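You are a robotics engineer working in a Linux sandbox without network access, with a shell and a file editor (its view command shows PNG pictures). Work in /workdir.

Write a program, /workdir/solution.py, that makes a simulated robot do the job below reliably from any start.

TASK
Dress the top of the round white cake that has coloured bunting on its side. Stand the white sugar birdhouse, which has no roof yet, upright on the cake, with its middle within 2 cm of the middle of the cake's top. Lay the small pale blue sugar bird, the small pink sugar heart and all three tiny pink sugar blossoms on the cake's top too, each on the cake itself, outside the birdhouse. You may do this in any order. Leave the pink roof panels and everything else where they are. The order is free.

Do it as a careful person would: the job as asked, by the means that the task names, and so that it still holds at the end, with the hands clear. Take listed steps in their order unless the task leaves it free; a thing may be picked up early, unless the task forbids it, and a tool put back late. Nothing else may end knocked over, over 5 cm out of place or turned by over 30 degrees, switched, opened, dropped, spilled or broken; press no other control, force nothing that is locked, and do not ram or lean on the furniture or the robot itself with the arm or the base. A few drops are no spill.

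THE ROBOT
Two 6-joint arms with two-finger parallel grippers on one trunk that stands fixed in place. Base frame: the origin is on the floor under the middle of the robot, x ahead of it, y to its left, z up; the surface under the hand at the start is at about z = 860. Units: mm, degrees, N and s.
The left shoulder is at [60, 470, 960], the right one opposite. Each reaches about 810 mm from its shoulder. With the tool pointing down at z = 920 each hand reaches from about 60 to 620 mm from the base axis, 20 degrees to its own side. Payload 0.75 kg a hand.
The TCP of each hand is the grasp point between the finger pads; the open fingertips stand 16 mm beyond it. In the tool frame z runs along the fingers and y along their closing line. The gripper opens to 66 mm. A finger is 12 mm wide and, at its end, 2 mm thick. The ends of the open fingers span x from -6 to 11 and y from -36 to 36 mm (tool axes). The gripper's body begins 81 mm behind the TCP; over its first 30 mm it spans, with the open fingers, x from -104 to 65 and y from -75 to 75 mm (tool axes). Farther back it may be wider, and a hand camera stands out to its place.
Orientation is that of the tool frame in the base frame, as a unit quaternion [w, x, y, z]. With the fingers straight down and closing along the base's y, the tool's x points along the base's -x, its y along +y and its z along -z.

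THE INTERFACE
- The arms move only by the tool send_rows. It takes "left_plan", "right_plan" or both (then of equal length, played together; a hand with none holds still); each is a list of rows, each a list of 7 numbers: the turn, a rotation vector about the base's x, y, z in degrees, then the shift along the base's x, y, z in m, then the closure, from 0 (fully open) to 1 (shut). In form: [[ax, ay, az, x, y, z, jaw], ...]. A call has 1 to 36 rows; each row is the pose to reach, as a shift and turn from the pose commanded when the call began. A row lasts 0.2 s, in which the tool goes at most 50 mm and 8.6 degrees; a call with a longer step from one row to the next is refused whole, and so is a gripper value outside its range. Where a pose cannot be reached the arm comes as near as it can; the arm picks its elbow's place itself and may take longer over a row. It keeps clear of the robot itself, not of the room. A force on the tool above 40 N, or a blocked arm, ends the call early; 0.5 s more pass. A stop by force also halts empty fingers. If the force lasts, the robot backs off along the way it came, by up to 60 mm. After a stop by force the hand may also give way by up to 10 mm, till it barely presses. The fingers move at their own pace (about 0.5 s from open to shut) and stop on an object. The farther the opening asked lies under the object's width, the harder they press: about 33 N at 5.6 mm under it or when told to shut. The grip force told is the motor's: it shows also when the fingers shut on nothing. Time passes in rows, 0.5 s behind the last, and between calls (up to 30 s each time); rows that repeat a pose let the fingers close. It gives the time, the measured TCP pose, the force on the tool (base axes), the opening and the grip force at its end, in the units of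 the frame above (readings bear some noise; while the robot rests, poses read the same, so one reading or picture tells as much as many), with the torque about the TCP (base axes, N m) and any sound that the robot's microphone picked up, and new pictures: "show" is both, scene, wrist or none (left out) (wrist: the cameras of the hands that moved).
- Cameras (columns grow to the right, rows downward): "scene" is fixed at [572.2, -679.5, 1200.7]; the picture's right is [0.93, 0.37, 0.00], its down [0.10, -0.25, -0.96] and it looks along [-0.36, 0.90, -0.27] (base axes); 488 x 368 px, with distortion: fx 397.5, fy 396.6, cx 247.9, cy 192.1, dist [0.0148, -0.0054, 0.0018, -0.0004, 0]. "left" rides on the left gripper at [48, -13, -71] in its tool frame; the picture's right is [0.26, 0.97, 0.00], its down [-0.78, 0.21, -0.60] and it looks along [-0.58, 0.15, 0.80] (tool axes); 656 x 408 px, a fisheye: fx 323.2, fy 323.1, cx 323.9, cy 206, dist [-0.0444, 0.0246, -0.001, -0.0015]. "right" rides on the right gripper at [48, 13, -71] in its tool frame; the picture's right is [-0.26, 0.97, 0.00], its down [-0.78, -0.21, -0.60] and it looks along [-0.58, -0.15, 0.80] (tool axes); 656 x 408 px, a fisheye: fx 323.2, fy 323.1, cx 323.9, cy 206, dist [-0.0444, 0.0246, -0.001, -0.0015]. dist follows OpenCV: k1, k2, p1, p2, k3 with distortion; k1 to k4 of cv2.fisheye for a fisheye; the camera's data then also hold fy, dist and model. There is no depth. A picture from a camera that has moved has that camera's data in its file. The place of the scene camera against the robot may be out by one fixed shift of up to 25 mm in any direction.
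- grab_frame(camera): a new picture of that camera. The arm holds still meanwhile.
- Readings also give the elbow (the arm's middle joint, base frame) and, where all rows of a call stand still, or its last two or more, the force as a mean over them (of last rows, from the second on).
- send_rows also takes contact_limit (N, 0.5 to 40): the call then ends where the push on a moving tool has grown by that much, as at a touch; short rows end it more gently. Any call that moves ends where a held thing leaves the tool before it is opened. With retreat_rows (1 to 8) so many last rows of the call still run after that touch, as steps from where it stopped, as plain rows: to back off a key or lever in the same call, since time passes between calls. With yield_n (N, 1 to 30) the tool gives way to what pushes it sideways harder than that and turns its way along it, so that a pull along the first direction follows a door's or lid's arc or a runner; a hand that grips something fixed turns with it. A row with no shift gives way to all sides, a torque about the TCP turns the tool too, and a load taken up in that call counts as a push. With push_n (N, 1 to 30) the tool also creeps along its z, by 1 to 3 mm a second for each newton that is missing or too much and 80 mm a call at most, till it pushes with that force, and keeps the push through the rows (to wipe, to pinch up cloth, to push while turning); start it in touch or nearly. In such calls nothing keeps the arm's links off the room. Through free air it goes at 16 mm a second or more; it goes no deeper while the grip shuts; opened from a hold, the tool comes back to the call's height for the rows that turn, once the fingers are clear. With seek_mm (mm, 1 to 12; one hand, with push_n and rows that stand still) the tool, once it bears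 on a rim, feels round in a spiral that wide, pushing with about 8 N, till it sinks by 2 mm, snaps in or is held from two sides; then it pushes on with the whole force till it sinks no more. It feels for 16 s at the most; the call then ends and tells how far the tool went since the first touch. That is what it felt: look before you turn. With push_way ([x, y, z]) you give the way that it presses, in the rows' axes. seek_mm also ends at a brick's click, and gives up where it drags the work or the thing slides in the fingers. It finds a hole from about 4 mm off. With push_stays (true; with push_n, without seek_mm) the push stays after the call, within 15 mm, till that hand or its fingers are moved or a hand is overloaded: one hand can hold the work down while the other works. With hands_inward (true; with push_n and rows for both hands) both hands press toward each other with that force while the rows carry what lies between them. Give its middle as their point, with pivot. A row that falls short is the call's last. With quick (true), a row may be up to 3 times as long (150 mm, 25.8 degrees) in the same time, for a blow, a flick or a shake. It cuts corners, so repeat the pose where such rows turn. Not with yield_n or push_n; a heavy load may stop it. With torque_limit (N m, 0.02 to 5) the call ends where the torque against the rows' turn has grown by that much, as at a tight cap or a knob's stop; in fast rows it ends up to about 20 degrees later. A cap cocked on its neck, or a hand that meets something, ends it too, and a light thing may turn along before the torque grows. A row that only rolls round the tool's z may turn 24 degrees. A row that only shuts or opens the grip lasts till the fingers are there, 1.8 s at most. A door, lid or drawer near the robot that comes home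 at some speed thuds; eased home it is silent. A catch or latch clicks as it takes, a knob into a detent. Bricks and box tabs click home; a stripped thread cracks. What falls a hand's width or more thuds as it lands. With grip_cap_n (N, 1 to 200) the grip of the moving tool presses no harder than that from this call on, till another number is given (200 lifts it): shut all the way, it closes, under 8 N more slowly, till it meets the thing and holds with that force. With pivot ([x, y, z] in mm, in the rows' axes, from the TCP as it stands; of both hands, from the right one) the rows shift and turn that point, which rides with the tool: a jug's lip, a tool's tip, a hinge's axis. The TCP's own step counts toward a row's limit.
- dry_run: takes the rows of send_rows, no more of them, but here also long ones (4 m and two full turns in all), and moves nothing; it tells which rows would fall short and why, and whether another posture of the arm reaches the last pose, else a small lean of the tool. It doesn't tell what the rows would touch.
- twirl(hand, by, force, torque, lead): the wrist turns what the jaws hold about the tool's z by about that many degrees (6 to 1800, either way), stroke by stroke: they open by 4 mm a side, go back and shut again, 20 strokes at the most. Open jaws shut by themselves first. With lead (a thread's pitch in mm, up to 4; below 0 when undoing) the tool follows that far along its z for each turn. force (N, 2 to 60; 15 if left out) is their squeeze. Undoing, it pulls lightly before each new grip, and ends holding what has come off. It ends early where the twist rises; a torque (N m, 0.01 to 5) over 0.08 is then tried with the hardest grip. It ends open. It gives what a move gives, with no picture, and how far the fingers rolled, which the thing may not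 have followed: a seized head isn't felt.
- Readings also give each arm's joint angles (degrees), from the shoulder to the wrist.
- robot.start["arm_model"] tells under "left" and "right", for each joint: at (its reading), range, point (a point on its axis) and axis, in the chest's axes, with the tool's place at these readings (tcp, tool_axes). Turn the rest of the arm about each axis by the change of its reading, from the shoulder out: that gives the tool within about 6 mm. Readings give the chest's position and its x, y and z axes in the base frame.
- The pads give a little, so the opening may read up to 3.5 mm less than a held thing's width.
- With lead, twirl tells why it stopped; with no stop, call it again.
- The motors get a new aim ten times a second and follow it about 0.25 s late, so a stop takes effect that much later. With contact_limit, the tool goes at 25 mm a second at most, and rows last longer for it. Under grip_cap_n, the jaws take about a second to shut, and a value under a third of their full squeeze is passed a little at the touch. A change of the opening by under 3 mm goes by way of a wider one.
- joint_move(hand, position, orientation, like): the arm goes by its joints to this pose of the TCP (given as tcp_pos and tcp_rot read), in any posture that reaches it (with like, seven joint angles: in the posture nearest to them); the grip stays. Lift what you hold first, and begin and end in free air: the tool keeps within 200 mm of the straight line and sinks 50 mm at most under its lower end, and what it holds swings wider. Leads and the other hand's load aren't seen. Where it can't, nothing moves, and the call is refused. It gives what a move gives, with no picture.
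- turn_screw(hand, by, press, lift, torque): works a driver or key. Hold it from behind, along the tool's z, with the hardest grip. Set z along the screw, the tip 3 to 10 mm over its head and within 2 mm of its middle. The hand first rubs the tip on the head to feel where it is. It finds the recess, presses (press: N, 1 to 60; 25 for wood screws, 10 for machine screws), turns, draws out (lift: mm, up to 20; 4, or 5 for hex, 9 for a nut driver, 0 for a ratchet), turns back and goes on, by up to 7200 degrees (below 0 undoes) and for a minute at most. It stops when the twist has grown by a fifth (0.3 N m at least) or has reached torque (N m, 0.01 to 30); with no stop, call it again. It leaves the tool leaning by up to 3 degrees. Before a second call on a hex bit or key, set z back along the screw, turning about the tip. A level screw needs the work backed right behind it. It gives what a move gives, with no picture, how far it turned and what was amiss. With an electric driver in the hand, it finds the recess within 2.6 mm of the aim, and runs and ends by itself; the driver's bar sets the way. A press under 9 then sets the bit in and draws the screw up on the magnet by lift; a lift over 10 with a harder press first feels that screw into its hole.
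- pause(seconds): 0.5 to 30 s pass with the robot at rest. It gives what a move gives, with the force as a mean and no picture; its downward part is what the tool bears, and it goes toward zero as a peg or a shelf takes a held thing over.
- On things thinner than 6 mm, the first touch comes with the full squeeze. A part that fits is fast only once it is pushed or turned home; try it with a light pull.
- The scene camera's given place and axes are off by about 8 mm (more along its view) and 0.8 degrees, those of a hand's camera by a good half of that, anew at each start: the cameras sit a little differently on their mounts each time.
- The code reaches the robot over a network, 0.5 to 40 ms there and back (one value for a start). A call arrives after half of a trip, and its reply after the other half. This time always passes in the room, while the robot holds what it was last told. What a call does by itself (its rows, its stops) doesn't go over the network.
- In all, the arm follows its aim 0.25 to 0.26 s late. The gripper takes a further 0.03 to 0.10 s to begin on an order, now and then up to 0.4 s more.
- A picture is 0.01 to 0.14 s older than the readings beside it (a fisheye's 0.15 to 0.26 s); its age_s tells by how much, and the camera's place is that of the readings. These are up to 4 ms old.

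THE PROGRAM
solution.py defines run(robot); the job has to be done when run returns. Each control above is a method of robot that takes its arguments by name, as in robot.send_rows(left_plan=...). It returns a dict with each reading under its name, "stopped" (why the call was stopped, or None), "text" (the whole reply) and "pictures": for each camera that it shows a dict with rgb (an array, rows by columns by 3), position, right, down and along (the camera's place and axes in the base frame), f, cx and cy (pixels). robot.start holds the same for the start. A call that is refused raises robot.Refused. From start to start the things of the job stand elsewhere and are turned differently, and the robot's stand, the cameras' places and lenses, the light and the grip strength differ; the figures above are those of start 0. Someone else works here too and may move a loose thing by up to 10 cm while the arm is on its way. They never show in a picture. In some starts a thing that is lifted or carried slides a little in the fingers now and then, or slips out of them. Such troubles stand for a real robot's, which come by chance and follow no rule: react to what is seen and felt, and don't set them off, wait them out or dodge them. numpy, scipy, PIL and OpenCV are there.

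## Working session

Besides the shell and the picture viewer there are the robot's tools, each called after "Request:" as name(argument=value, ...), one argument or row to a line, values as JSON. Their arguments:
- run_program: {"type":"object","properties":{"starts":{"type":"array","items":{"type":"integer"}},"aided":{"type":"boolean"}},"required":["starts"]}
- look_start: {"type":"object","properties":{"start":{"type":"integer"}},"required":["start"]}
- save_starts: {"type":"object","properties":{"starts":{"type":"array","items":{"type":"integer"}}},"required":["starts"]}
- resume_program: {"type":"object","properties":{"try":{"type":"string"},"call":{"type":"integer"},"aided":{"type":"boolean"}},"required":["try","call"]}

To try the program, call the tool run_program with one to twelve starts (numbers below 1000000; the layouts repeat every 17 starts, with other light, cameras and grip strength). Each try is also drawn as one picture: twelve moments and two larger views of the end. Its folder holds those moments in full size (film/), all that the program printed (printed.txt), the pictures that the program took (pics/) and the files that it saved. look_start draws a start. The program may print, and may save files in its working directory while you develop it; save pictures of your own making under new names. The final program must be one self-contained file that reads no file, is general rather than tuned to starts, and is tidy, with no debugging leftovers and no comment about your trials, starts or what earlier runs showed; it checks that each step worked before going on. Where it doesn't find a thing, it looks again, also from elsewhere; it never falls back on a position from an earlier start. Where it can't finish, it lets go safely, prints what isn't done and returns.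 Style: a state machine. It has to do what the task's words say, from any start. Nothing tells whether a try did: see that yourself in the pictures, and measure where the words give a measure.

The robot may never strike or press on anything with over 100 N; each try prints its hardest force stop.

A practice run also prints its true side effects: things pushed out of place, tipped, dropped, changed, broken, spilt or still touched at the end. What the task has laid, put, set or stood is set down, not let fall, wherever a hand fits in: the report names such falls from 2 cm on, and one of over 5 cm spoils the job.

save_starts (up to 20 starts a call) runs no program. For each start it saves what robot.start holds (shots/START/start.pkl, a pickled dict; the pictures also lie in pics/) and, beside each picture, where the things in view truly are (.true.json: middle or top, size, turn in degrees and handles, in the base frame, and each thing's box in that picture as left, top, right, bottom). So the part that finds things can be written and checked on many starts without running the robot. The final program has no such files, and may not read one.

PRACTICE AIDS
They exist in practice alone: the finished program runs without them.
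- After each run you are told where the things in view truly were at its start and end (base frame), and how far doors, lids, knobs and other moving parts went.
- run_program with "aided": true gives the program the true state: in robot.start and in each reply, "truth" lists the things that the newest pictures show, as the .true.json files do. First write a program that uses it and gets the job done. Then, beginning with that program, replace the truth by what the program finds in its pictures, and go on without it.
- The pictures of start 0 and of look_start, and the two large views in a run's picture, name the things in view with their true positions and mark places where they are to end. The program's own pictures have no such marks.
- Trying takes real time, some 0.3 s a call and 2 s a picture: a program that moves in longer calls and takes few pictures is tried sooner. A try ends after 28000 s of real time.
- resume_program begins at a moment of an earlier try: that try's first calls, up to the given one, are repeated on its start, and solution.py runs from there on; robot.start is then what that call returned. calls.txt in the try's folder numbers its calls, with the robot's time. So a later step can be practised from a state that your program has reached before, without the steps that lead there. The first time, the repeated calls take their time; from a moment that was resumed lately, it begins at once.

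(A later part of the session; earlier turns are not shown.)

```bash
cd /workdir && cat runs/042_start550072/printed.txt && ls runs/042_start550072 && ls runs/042_start550072/pics | wc -l && cat runs/042_start550072/calls.txt | cut -c1-200 | head -260
```

```text
align: the heart isn't under the hand
The blossom is hard to see where it was set down.
Not done, or not seen done: blossom
calls.txt
film
film.png
pics
printed.txt
solution.py
408
1 1.6 s joint_move
2 3.6 s joint_move
3 6.3 s send_rows
4 11.2 s send_rows
5 14.8 s send_rows
6 22.5 s send_rows
7 23.8 s send_rows
8 28.2 s send_rows
9 32.2 s send_rows
10 34.9 s send_rows
11 39.9 s send_rows
12 43.4 s send_rows
13 51.2 s send_rows
14 52.5 s send_rows
15 56.9 s send_rows
16 60.8 s send_rows
17 69.2 s joint_move
18 69.9 s joint_move
19 74.8 s send_rows
20 76.5 s send_rows
21 77.4 s send_rows
22 80.9 s send_rows
23 82.2 s send_rows
24 82.9 s send_rows
25 83.6 s send_rows
26 84.7 s send_rows
27 85.6 s send_rows
28 88.5 s send_rows
29 89.4 s send_rows
30 91.2 s send_rows
31 99.1 s send_rows
32 101.2 s send_rows
33 102.5 s send_rows
34 103.4 s send_rows
35 104.2 s send_rows
36 105.3 s send_rows
37 106.2 s send_rows
38 107.1 s send_rows
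39 108.2 s send_rows
40 109.5 s send_rows
41 110.2 s joint_move
42 111.9 s send_rows
43 116.6 s send_rows
44 120.4 s send_rows
45 124.8 s send_rows
46 126.2 s send_rows
47 129.7 s send_rows
48 132.7 s send_rows
49 133.4 s joint_move
50 135.3 s send_rows
51 137.8 s send_rows
52 141.6 s send_rows
53 142.5 s send_rows
54 146.0 s send_rows
55 147.4 s send_rows
56 148.1 s send_rows
57 148.8 s send_rows
58 149.9 s send_rows
59 150.8 s send_rows
60 151.7 s send_rows
61 155.2 s send_rows
62 156.1 s send_rows
63 157.4 s send_rows
64 163.0 s send_rows
65 164.3 s send_rows
66 165.2 s send_rows
67 165.9 s send_rows
68 167.1 s send_rows
69 167.9 s send_rows
70 169.3 s send_rows
71 170.6 s send_rows
72 171.3 s joint_move
73 173.2 s send_rows
74 177.5 s send_rows
75 182.2 s send_rows
76 183.1 s send_rows
77 186.6 s send_rows
78 187.8 s send_rows
79 188.6 s send_rows
80 189.3 s send_rows
81 190.4 s send_rows
82 191.3 s send_rows
83 197.8 s send_rows
84 198.7 s send_rows
85 200.0 s send_rows
86 206.8 s send_rows
87 208.1 s send_rows
88 209.0 s send_rows
89 209.7 s send_rows
90 211.1 s send_rows
91 212.2 s send_rows
92 213.5 s send_rows
93 214.8 s send_rows
94 216.1 s send_rows
95 217.4 s send_rows
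96 218.1 s joint_move
97 220.0 s send_rows
98 223.6 s send_rows
99 227.4 s send_rows
100 233.6 s send_rows
101 241.5 s send_rows
102 249.6 s send_rows
103 251.8 s send_rows
104 257.8 s send_rows
105 263.1 s send_rows
106 265.3 s send_rows
107 266.4 s send_rows
108 269.9 s send_rows
109 271.2 s send_rows
110 271.9 s send_rows
111 272.6 s send_rows
112 273.7 s send_rows
113 274.6 s send_rows
114 277.7 s send_rows
115 278.6 s send_rows
116 279.9 s send_rows
117 285.5 s send_rows
118 286.8 s send_rows
119 287.7 s send_rows
120 288.4 s send_rows
121 289.4 s send_rows
122 291.5 s send_rows
123 292.8 s send_rows
124 293.5 s joint_move
125 296.7 s send_rows
126 301.0 s send_rows
127 306.0 s send_rows
128 307.1 s send_rows
129 310.6 s send_rows
130 311.8 s send_rows
131 312.5 s send_rows
132 313.2 s send_rows
133 314.3 s send_rows
134 315.2 s send_rows
135 316.1 s send_rows
136 322.6 s send_rows
137 323.6 s send_rows
138 324.9 s send_rows
139 331.1 s send_rows
140 332.4 s send_rows
141 333.3 s send_rows
142 334.0 s send_rows
143 334.9 s send_rows
144 335.8 s send_rows
145 338.0 s send_rows
146 339.3 s send_rows
147 340.0 s joint_move
148 342.3 s send_rows
149 345.1 s send_rows
150 350.8 s send_rows
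151 356.5 s send_rows
152 362.1 s send_rows
153 368.0 s send_rows
154 374.2 s send_rows
155 380.8 s send_rows
156 386.1 s send_rows
157 391.4 s send_rows
158 397.1 s send_rows
159 405.2 s send_rows
160 407.3 s send_rows
161 415.3 s send_rows
162 420.4 s send_rows
163 425.5 s send_rows
164 430.6 s send_rows
165 435.5 s send_rows
166 440.2 s send_rows
167 446.2 s send_rows
168 451.2 s send_rows
169 456.3 s send_rows
170 461.3 s send_rows
171 469.0 s send_rows
172 469.8 s send_rows
173 473.0 s send_rows
174 478.0 s send_rows
175 482.5 s send_rows
176 487.0 s send_rows
177 491.4 s send_rows
178 496.7 s send_rows
179 501.9 s send_rows
180 507.2 s send_rows
181 512.4 s send_rows
182 518.1 s send_rows
183 521.5 s send_rows
184 526.9 s send_rows
185 532.6 s send_rows
186 538.3 s send_rows
187 545.2 s send_rows
188 552.1 s send_rows
189 557.6 s send_rows
190 560.7 s send_rows
191 567.5 s send_rows
192 574.8 s send_rows
193 582.9 s send_rows
194 585.8 s send_rows
195 589.8 s send_rows
196 597.1 s send_rows
197 605.1 s send_rows
198 608.0 s send_rows
199 612.1 s send_rows
200 616.8 s send_rows
201 621.4 s send_rows
202 626.1 s send_rows
203 630.7 s send_rows
204 635.2 s send_rows
205 639.7 s send_rows
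206 644.2 s send_rows
207 648.6 s send_rows
208 651.5 s send_rows
209 654.3 s send_rows
210 657.2 s send_rows
211 665.3 s send_rows
212 667.0 s send_rows
213 668.7 s send_rows
214 670.4 s send_rows
215 671.5 s send_rows
216 673.2 s send_rows
217 675.3 s send_rows
218 676.8 s send_rows
219 677.5 s send_rows
220 680.2 s send_rows
221 681.1 s send_rows
222 682.9 s send_rows
223 689.8 s send_rows
224 693.3 s send_rows
225 696.3 s send_rows
226 697.4 s send_rows
227 698.1 s send_rows
228 699.4 s send_rows
229 700.3 s send_rows
230 701.2 s send_rows
231 702.1 s send_rows
232 704.1 s send_rows
233 707.6 s send_rows
234 708.4 s joint_move
235 709.1 s send_rows
236 711.8 s send_rows
237 713.5 s send_rows
238 720.7 s send_rows
239 726.5 s send_rows
240 734.1 s send_rows
241 739.4 s send_rows
242 745.5 s send_rows
243 753.6 s send_rows
244 754.7 s send_rows
245 758.0 s send_rows
246 762.4 s send_rows
247 766.4 s send_rows
248 773.4 s send_rows
249 779.0 s send_rows
250 781.6 s send_rows
251 786.4 s send_rows
252 793.6 s send_rows
253 799.4 s send_rows
254 805.0 s send_rows
255 807.9 s send_rows
256 810.8 s send_rows
257 816.5 s send_rows
258 822.0 s send_rows
259 828.0 s send_rows
260 833.8 s send_rows
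```

View /workdir/runs/042_start550072/film.png

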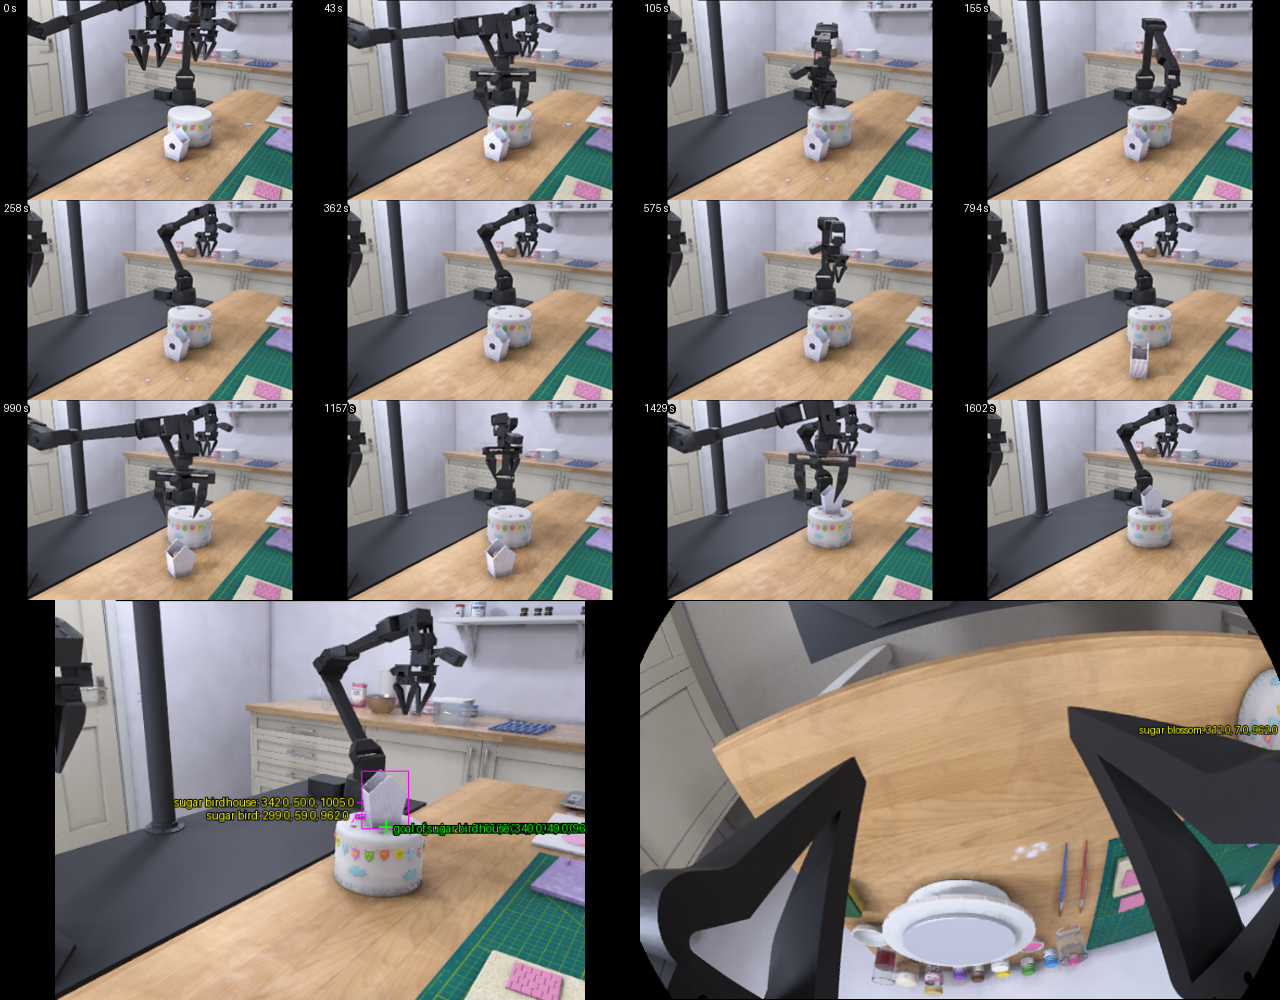

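```bash
cd /workdir && wc -l src/* && sed -n 1,420p src/f_job.py
```

```text
  129 src/a_geometry.py
  311 src/b_camera.py
  478 src/c_things.py
  355 src/d_planner.py
  150 src/e_arm.py
  444 src/f_job.py
 1867 total
# ------------------------------------------------------------------ the job

# Stances of the left hand; the right hand's are their mirror images.
PARK = (200, 430, 1100, 0, 0)
SURVEY = ((280, 290, 1080, 10, 0), (400, 320, 1030, -70, 10), (440, 170, 1030, -120, 0),
          (330, 90, 1050, 40, 0), (260, 130, 1050, -30, 12))
LOOKOUTS = ((300, 200, 1020, -90, 0), (400, 120, 1020, 0, 0), (470, 260, 1020, -40, 0),
            (370, 230, 1020, 60, 0), (240, 80, 1020, -60, 0), (470, 110, 1010, -90, 8),
            (330, 370, 1020, -20, 0), (250, 250, 1020, -130, 0))
HOUSE_GRIP = 12.0       # N
MOST_ATTEMPTS = {"bird": 14, "heart": 14, "blossom": 28, "birdhouse": 8}
MOST_STEPS = 800


def mirrored(hand, stance):
    return np.array(stance, float) * [1, SIDE[hand], 1, SIDE[hand], 1]


class Job:
    """The state machine. Each state is a method that returns the next state, or None at the end."""

    def __init__(self, robot):
        self.robot = robot
        self.arms = {hand: Arm(robot, hand) for hand in SIDE}
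        self.arm = None                     # the one at work; the other is parked
        self.calibration = self.scene = self.planner = None
        self.thing = self.plan = None       # what is being fetched, and by which grasp or nudge
        self.held_width = 0.0
        self.for_cake = True                # whether it is bound for the cake, or for the table
        self.spot = None                    # where it is being set down
        self.attempts = Counter()           # by the things' names
        self.misses = Counter()             # likewise, grasps that failed in a row
        self.lookouts = []                  # not yet tried in the present search
        self.viewpoints = []                # likewise, for the look at the finished cake
        self.touched = 0.0                  # when the hand last let go of something

    def run(self):
        state, failed_in_a_row = self.survey, 0
        for step in itertools.count():
            if step == MOST_STEPS:
                state = self.give_up
            DBG(state.__name__, self.thing and self.thing.name, self.arm and self.arm.stance.round())
            try:
                state, failed_in_a_row = state(), 0
            except (Interrupted, self.robot.Refused, ValueError, cv2.error) as trouble:
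                print(f"{state.__name__}: {trouble}")
                failed_in_a_row += 1
                state = (None if state == self.give_up
                         else self.recover if failed_in_a_row < 4 else self.give_up)
            if state is None:
                break
        undone = self.undone(self.touched)
        print("Not done, or not seen done: " + ", ".join(undone) if undone
              else "The cake is dressed.")

    # -------------------------------------------------------------- helpers

    def use(self, hand):
        if self.arm is not None and self.arm.hand != hand:
            self.travel(mirrored(self.arm.hand, PARK))
        self.arm = self.arms[hand]

    def travel(self, goal, look=False):
        """Go to a stance over everything that stands in the way, and take a picture there."""
        arm, loaded = self.arm, self.scene.load is not None
        route = self.planner.route(arm.hand, arm.stance, goal, max(arm.opening, arm.aimed_opening),
                                   self.plan.hang if loaded else 0)
        arm.go(*route[:2], speed=18 if loaded else 24, show=look and len(route) == 2)
        if len(route) > 2:
            arm.go(goal, speed=10, show=look)
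        view = self.calibration.view(arm.hand, arm.reply) if look else None
        if loaded:
            self.follow_load(view)
        if look:
            self.scene.notice(view)

    def rise(self, by, speed=8):
        self.arm.go(raised(self.arm.hand, self.arm.stance, self.arm.stance[2] + by), speed=speed)

    def safe_height(self):
        """From where on the fingers may open and move freely."""
        house = self.scene.house
        return CAKE_TOP + HEADROOM + (HOUSE_SIZE[2] if house is None or on_cake(house) else 0)

    def look_from(self, hand, stance):
        """Take a picture from a stance, or from the safe height over it, with the fingers open."""
        self.use(hand)
        if self.arm.stance[2] < self.safe_height():
            self.rise(self.safe_height() - self.arm.stance[2], speed=20)
        self.arm.aimed_opening = FULL_OPENING
        self.travel(raised(hand, stance, max(stance[2], self.safe_height())), look=True)

    def look_at(self, hand, stance, rise):
        """Look at a stance's pinch point, from some way back along the fingers."""
        rise = max(rise, self.safe_height() - stance[2])
        back = rise * np.tan(np.radians(stance[4])) * heading(stance[3])
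        self.look_from(hand, stance + np.r_[-back, rise, 0, 0])

    def cake_viewpoints(self, hand):
        """Stances from which the birdhouse on the cake stands out against the table."""
        middle = self.scene.cake.place
        yaws = [bearing(middle - shoulder(hand)) + swing for swing in (0, -50, 50, -85, 85)]
        return [(hand, stance_at(hand, np.r_[middle[:2] - 90 * heading(yaw), 1060], yaw, 8))
                for yaw in yaws]

    def new_search(self, around):
        lookouts = [(hand, mirrored(hand, stance))
                    for hand in SIDE for stance in SURVEY[1:] + LOOKOUTS]
        self.viewpoints = self.cake_viewpoints("left") + self.cake_viewpoints("right")
        self.lookouts = sorted(lookouts + self.viewpoints, key=lambda lookout: norm(
            lookout[1][:2] + 20 * heading(lookout[1][3]) - around[:2]))

    def holding(self):
        return self.scene.load is not None and abs(self.arm.opening / self.held_width - 1) < 0.3

    def follow_load(self, view=None):
        """Check that the load is still held; a picture tells how the birdhouse has slid."""
        if not self.holding():
            raise Interrupted(f"the {self.thing.name} has left the fingers")
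        grasp, house = self.plan, self.scene.house
        if self.thing is house:
            (tcp, axes), stance = self.arm.pose(), self.arm.measured()
            house.place = tcp + axes @ grasp.foot
            house.yaw, house.pitch = stance[3], grasp.upright - stance[4]
            if view:
                house.place, house.pitch = find_held_house(view, stance[:3], house)
                grasp.foot, grasp.upright = (house.place - tcp) @ axes, stance[4] + house.pitch
            DBG("   house in hand", house.place - stance[:3], house.place, round(house.pitch), grasp.upright)

    def destination(self):
        """The spot for the load and the stance there; it goes back if it can't get on the cake."""
        self.for_cake &= (self.scene.house is not None
                          and self.attempts[self.thing.name] <= MOST_ATTEMPTS[self.thing.name])
        placing = self.for_cake and self.planner.placing(self.thing, self.plan)[1]
        self.for_cake = bool(placing)
        return placing or self.planner.putting_back(self.thing, self.plan, self.arm.stance[:3])

    def hovering(self, spot, stance):
        return raised(self.arm.hand, stance, spot[2] + self.plan.hang + HEADROOM)

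    def things(self):
        return [thing for thing in self.scene.pieces + [self.scene.house]
                if thing and thing is not self.scene.load]

    def seen_again(self, within):
        """The thing being fetched as the newest picture shows it, or None."""
        near = [thing for thing in self.things()
                if thing.name == self.thing.name and thing.seen == self.scene.clock
                and norm(thing.place - self.thing.place) < within]
        return min(near, key=lambda thing: norm(thing.place - self.thing.place), default=None)

    def undone(self, seen_after=-1.0):
        wanted = Counter({name: kind.count for name, kind in KINDS.items()}, birdhouse=1)
        if self.scene:
            wanted -= Counter(thing.name for thing in self.things()
                              if thing.seen > seen_after and self.planner.in_place(thing))
        return list(wanted.elements())

    def grasp_of(self, thing, hands=SIDE):
        """A grasp; None for a decoration that has twice escaped, or is best pushed clear first."""
        if isinstance(thing, Solid):
            return self.planner.grasp(thing, hands)
        grasp = self.planner.grasp(thing, hands) if self.misses[thing.name] < 2 else None
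        unsure = (grasp and grasp.stance[4] > SURE_LEAN
                  and self.attempts[thing.name] < MOST_ATTEMPTS[thing.name] / 2)
        return None if unsure and self.planner.nudge(thing, hands, most_confined=20) else grasp

    def replan(self, thing):
        """Plan anew for the hand at work, with the thing as it is seen now."""
        if thing is None or self.scene.house is None:
            raise Interrupted(f"the {'birdhouse' if thing else self.thing.name} has been moved")
        self.thing = thing
        if self.for_cake and self.planner.in_place(thing):
            return self.choose
        plan = self.grasp_of(thing, [self.arm.hand])
        if plan is None and isinstance(self.plan, Nudge):
            plan = self.planner.nudge(thing, [self.arm.hand])
        if plan is None:
            raise Interrupted(f"the {thing.name} can't be taken as it is")
        self.plan = plan
        return self.align

    # -------------------------------------------------------------- states

    def survey(self):
        """Look over the table with both hands, calibrate, and find the cake and the things."""
        views = []
        for hand, arm in self.arms.items():
            arm.jump(mirrored(hand, PARK))
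        for stances in (SURVEY, LOOKOUTS[:4]):
            for hand, arm in self.arms.items():
                for stance in stances:
                    arm.go(mirrored(hand, stance), show=True)
                    views.append(View(hand, arm.reply))
                arm.go(mirrored(hand, PARK))
            self.calibration = Calibration(views)
            cake = next((fit for fit in find_solids("cake", views, [], (0,))
                         if fit.support > 0.4 and has_bunting(fit, views)), None)
            DBG("agreement", [self.calibration.agreement(hand) for hand in SIDE], self.calibration.offsets)
            if cake and min(map(self.calibration.agreement, SIDE)) > 100:
                break
        else:
            print("The cake wasn't found, or the pictures of the table don't agree.")
            return None
        self.scene = Scene(cake, views)
        self.planner = Planner(self.scene)
        for hand, arm in self.arms.items():
            arm.offsets = self.calibration.offsets[hand]
            arm.jump(mirrored(hand, PARK))
        self.new_search(cake.place)
        return self.choose

    def choose(self):
        """Pick the next thing to fetch: the decorations, largest first, and then the birdhouse.

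        Until then it is set aside if it stands in the way of a decoration, or may hide one.
        """
        scene, planner = self.scene, self.planner
        DBG("   pieces", [(p.name, p.place.round().tolist(), int(p.flat)) for p in scene.pieces], "house", scene.house and scene.house.place, "cake", scene.cake.place)
        wanted = [name for name in self.undone() if self.attempts[name] < MOST_ATTEMPTS[name]]
        if not wanted:
            return self.inspect
        if scene.house is None:
            return self.search
        pieces = [piece for piece in scene.pieces
                  if piece.name in wanted and not planner.in_place(piece)]
        pieces.sort(key=lambda piece: (list(KINDS).index(piece.name), -piece.place[1]))
        unfound = Counter(wanted) - Counter(thing.name for thing in pieces + [scene.house])
        near = list(filter(planner.hindered, pieces))
        hemmed = [piece for piece in near if piece.flat and not on_cake(scene.house)]
        tries = self.attempts["birdhouse"]
        in_the_way = near and tries < 4 or unfound and not self.lookouts and tries < 2
        due = ("birdhouse" in wanted and not (unfound and self.lookouts)
               and not planner.in_place(scene.house))
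        free = [piece for piece in pieces if piece not in hemmed]
        hindrance = [scene.house] if in_the_way else []
        for plan_for, things in ((self.grasp_of, pieces), (planner.nudge, free),
                                 (self.grasp_of, hindrance), (planner.nudge, hemmed),
                                 (self.grasp_of, [scene.house] if due else [])):
            for thing in things:
                plan = plan_for(thing)
                if plan:
                    self.thing, self.plan, self.for_cake = thing, plan, things is not hindrance
                    self.attempts[thing.name] += 1
                    return self.approach
        return self.search

    def search(self):
        """Look from one more place for what is missing."""
        if not self.lookouts:
            return self.inspect
        self.look_from(*self.lookouts.pop(0))
        return self.choose

    def approach(self):
        """See from a safe height that the thing is still where it was."""
        self.look_at(self.plan.hand, self.plan.stance, 60 + self.plan.depth)
        unrefuted = self.thing if self.thing in self.things() else None
        return self.replan(self.seen_again(30) or unrefuted)

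    def align(self):
        """Hover just over the thing and measure it once more."""
        arm, plan, before = self.arm, self.plan, self.thing
        arm.grip(plan.opening)
        self.travel(plan.hover, look=True)
        thing = self.seen_again(14)
        if thing is None and before in self.things():
            white_on_white = isinstance(before, Solid) and on_cake(before)
            if white_on_white or isinstance(plan, Nudge) and before.confirmed:
                thing = before      # the one doesn't show from above, the other needs no nicety
            else:
                self.misses[before.name] += 1
                self.scene.forget(before)
        if thing is None:
            raise Interrupted(f"the {before.name} isn't under the hand")
        if isinstance(plan, Nudge):
            state = self.replan(thing)
            return self.nudge if state == self.align and isinstance(self.plan, Nudge) else state
        self.thing = thing
        self.misses[thing.name] += 1        # until it is lifted
        plan.stance[:3] += thing.place - before.place
        if isinstance(thing, Piece):
            turned = wrap(thing.yaw - before.yaw, KINDS[thing.name].yaws.step)
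            plan.stance[3] += np.clip(turned, -18, 18)
            if not thing.flat:
                raise Interrupted(f"the {thing.name} doesn't lie flat")
        DBG("   moved", thing.place - before.place, plan.stance, "gap", self.planner.clearance(plan.stance, gripper_points(plan.opening), thing).round(1))
        if self.planner.clearance(plan.stance, gripper_points(plan.opening), thing) < 1:
            raise Interrupted(f"there is no room around the {thing.name}")
        return self.take

    def sink_to_surface(self, stance):
        self.arm.lower(stance, (14, 9, 5))
        self.arm.touch(stance[2], 3)

    def draw_back(self, stance):
        """Leave what the hand has touched for a stance over it, and take up a known aim again."""
        self.touched = self.arm.reply["clock"]
        self.arm.go(stance, speed=8)
        self.arm.jump(stance)

    def nudge(self):
        """Push a decoration along its surface to where, or until, it can be taken."""
        arm, plan = self.arm, self.plan
        DBG("   stroke", plan.stance, plan.stroke, self.thing.place, self.thing.flat)
        self.travel(plan.hover)
        self.sink_to_surface(plan.stance)
        self.scene.forget(self.thing)
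        self.misses[self.thing.name] = 0
        arm.go(arm.stance + plan.stroke, speed=4, **pressing(1))
        DBG("   nudged", arm.measured()[:3] - arm.stance[:3], arm.reply[arm.hand + "_wrist_force"])
        arm.go(arm.stance - 0.1 * plan.stroke + [0, 0, 3, 0, 0])
        self.draw_back(raised(arm.hand, arm.stance, plan.stance[2] + 30))
        self.new_search(arm.stance)
        self.look_at(arm.hand, plan.stance + plan.stroke, 60)
        return self.choose

    def take(self):
        """Sink around the thing, down to the surface for a decoration, close on it and lift it."""
        arm, grasp, thing = self.arm, self.plan, self.thing
        if isinstance(thing, Piece):
            self.sink_to_surface(grasp.stance)
            arm.close(KINDS[thing.name].grip, grasp.width, **pressing(1))
            least = KINDS[thing.name].span
        else:
            arm.lower(grasp.stance, (grasp.depth + 10, grasp.depth / 2, 4, 0))
            arm.close(HOUSE_GRIP, grasp.width)
            least = grasp.width - 5
        self.held_width = arm.opening
        DBG("   width", arm.opening, round(grasp.width, 1), arm.measured()[:3] - grasp.stance[:3])
        if not least < arm.opening < grasp.width + 1.5:
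            raise Interrupted(f"the fingers missed the {thing.name}")
        self.scene.lift(thing)
        self.rise(15, speed=6)
        self.follow_load()
        self.misses[thing.name] = 0
        return self.carry

    def carry(self):
        """Bring the load over its spot, high enough for any slide, and look from there."""
        self.travel(self.hovering(*self.destination()), look=True)
        return self.find_cake if self.for_cake and self.scene.cake_in_doubt else self.lower

    def find_cake(self):
        """Look for the cake from higher up and from aside; failing that, put the load back."""
        hand, stance = self.arm.hand, self.arm.stance
        aside = [viewpoint for _, viewpoint in self.cake_viewpoints(hand)]
        for viewpoint in [raised(hand, stance, stance[2] + 45)] + aside:
            self.travel(viewpoint, look=True)
            if self.scene.cake.seen == self.scene.clock:
                self.travel(self.hovering(*self.destination()), look=True)
                return self.lower
        self.for_cake = False
        return self.carry

    def lower(self):
        """Sink until the load bears; try again if the birdhouse then isn't fairly on its spot."""
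        arm, thing, (self.spot, goal) = self.arm, self.thing, self.destination()
        DBG("   lay", self.spot, goal, self.arm.opening)
        way_to_go = norm(self.hovering(self.spot, goal)[:3] - arm.stance[:3])
        if way_to_go > (110 if self.for_cake else 50):
            return self.carry
        if isinstance(thing, Piece):
            self.travel(raised(arm.hand, goal, goal[2] + HEADROOM))
            arm.lower(goal, (10, 6))
            arm.touch(goal[2], 3)
            self.follow_load()
            return self.let_go
        arm.go(withdrawn(arm.hand, goal, goal[2] + 30), speed=10)
        arm.lower(goal, (17, 12))
        arm.touch(goal[2], 5)
        arm.send([arm.aim] * 2, show=True)
        self.follow_load(self.calibration.view(arm.hand, arm.reply))
        astray = norm(thing.place - self.spot) > 12 or abs(thing.pitch) > 20
        if astray and self.attempts[thing.name] < MOST_ATTEMPTS[thing.name] + 3:
            raise Interrupted("the birdhouse has slid in the fingers")
        return self.let_go

    def let_go(self):
        arm, grasp, thing, stance = self.arm, self.plan, self.thing, self.arm.measured()
        place = np.r_[stance[:2] if isinstance(thing, Piece) else thing.place[:2], self.spot[2]]
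        arm.grip(min(max(grasp.opening - 4 - grasp.width, 8) + arm.opening, FULL_OPENING))
        self.scene.release(place, grasp.outline @ about_z(stance[3])[:2, :2].T)
        self.draw_back(raised(arm.hand, arm.stance, place[2] + 25) if isinstance(thing, Piece)
                       else withdrawn(arm.hand, arm.stance, place[2] + HOUSE_SIZE[2] + HEADROOM))
        return self.verify

    def verify(self):
        """Look at what was set down: a decoration from above, and from aside if need be."""
        self.new_search(self.thing.place)
        if isinstance(self.thing, Piece) or not on_cake(self.thing):
            self.look_at(self.arm.hand, np.r_[self.arm.stance[:4], 0], 35)
        for viewpoint in self.cake_viewpoints(self.arm.hand):
            if self.scene.clock > self.touched and self.seen_again(20):
                return self.choose
            self.look_from(*viewpoint)
        print(f"The {self.thing.name} is hard to see where it was set down.")
        return self.choose

    def inspect(self):
        """See each thing on the cake once more after the last one was let go."""
        unseen = [thing for thing in self.things() if on_cake(thing) and thing.seen < self.touched]
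        if not unseen or not self.viewpoints:
            return self.finish
        self.viewpoints.sort(key=lambda point: norm(point[1][:2] - unseen[0].place[:2]))
        self.look_from(*self.viewpoints.pop(0))
        return self.choose

    def recover(self):
        """After trouble: keep a thing that is still held, else open; rise and look."""
        if self.arm is None:
            return self.survey if self.scene is None else self.choose
        arm, holding = self.arm, self.holding()
        if not holding:
            self.scene.lose(arm.stance[2])
            if arm.aimed_opening == 0:
                arm.grip(self.plan.opening)
        spot, height = arm.stance, self.safe_height() + (self.plan.hang if holding else 0)
        self.rise(max(10, height - spot[2]), speed=12)
        arm.jump(arm.stance)
```

```bash
cd /workdir && ls runs/042_start550072/pics | head -120 | tr '\n' ' '; cat /tmp/last.py; sed -n 420,444p src/f_job.py
```

```text
000_left.json 000_left.png 000_right.json 000_right.png 000_scene.json 000_scene.png 003_left.json 003_left.png 005_left.json 005_left.png 006_left.json 006_left.png 010_left.json 010_left.png 011_left.json 011_left.png 014_right.json 014_right.png 016_right.json 016_right.png 017_right.json 017_right.png 021_right.json 021_right.png 022_right.json 022_right.png 028_left.json 028_left.png 032_left.json 032_left.png 045_left.json 045_left.png 056_left.json 056_left.png 058_left.json 058_left.png 059_left.json 059_left.png 063_left.json 063_left.png 067_left.json 067_left.png 068_left.json 068_left.png 072_left.json 072_left.png 084_left.json 084_left.png 094_left.json 094_left.png 096_left.json 096_left.png 100_left.json 100_left.png 110_left.json 110_left.png 122_left.json 122_left.png 123_left.json 123_left.png 125_left.json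 125_left.png 126_left.json 126_left.png 127_left.json 127_left.png 130_left.json 130_left.png 133_right.json 133_right.png 136_right.json 136_right.png 146_right.json 146_right.png 155_right.json 155_right.png 156_right.json 156_right.png 160_right.json 160_right.png 171_right.json 171_right.png 181_right.json 181_right.png 182_right.json 182_right.png 184_left.json 184_left.png 187_right.json 187_right.png 188_right.json 188_right.png 190_left.json 190_left.png 193_right.json 193_right.png 195_right.json 195_right.png 198_left.json 198_left.png 200_right.json 200_right.png 203_left.json 203_left.png 204_left.json 204_left.png 206_right.json 206_right.png 210_left.json 210_left.png 211_left.json 211_left.png 212_left.json 212_left.png 215_right.json 215_right.png 217_left.json 217_left.png 219_right.json 219_right.png # the cake in the last hand-camera pictures of runs
import sys,glob,json,cv2,numpy as np
n=int(sys.argv[1]);tiles=[]
for run in sys.argv[2:]:
    fs=sorted(f for f in glob.glob(f'/workdir/runs/{run}/pics/*.png') if 'scene' not in f)[-n:]
    s=int(run.split('start')[1])%17;cake=np.array({1:(340,50),3:(340,50),9:(390,0)}.get(s,(340,0))+(975,),float)
    for f in fs:
        c=json.load(open(f[:-3]+'json'));im=cv2.imread(f)
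        p=np.array([c[k] for k in('right','down','along')])@(cake-c['position']);r=np.hypot(*p[:2]);a=np.arctan2(r,p[2])
        u,v=np.array([c['cx'],c['cy']])+c['f']*a*p[:2]/r
        t=cv2.getRectSubPix(im,(230,230),(float(u),float(v)));cv2.putText(t,run.split('start')[1],(3,16),0,0.55,(0,0,255),2);tiles.append(t)
while len(tiles)%6: tiles.append(0*tiles[0])
cv2.imwrite('/tmp/a.png',np.vstack([np.hstack(tiles[i:i+6]) for i in range(0,len(tiles),6)]))
        arm.jump(arm.stance)
        if holding:
            self.attempts[self.thing.name] += 1
            return self.carry
        self.new_search(spot)
        self.look_at(arm.hand, arm.stance, 50)
        return self.choose

    def give_up(self):
        """The last resort: set a load straight down on whatever is under it, and rise."""
        if self.arm is not None:
            if self.holding():
                self.arm.put_down(self.plan.opening)
                self.scene.lose(TABLE)
            self.arm.climb(self.safe_height() - self.arm.measured()[2])
        return None

    def finish(self):
        if self.arm is not None:
            self.travel(mirrored(self.arm.hand, PARK))
        return None


def run(robot):
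    Job(robot).run()
```

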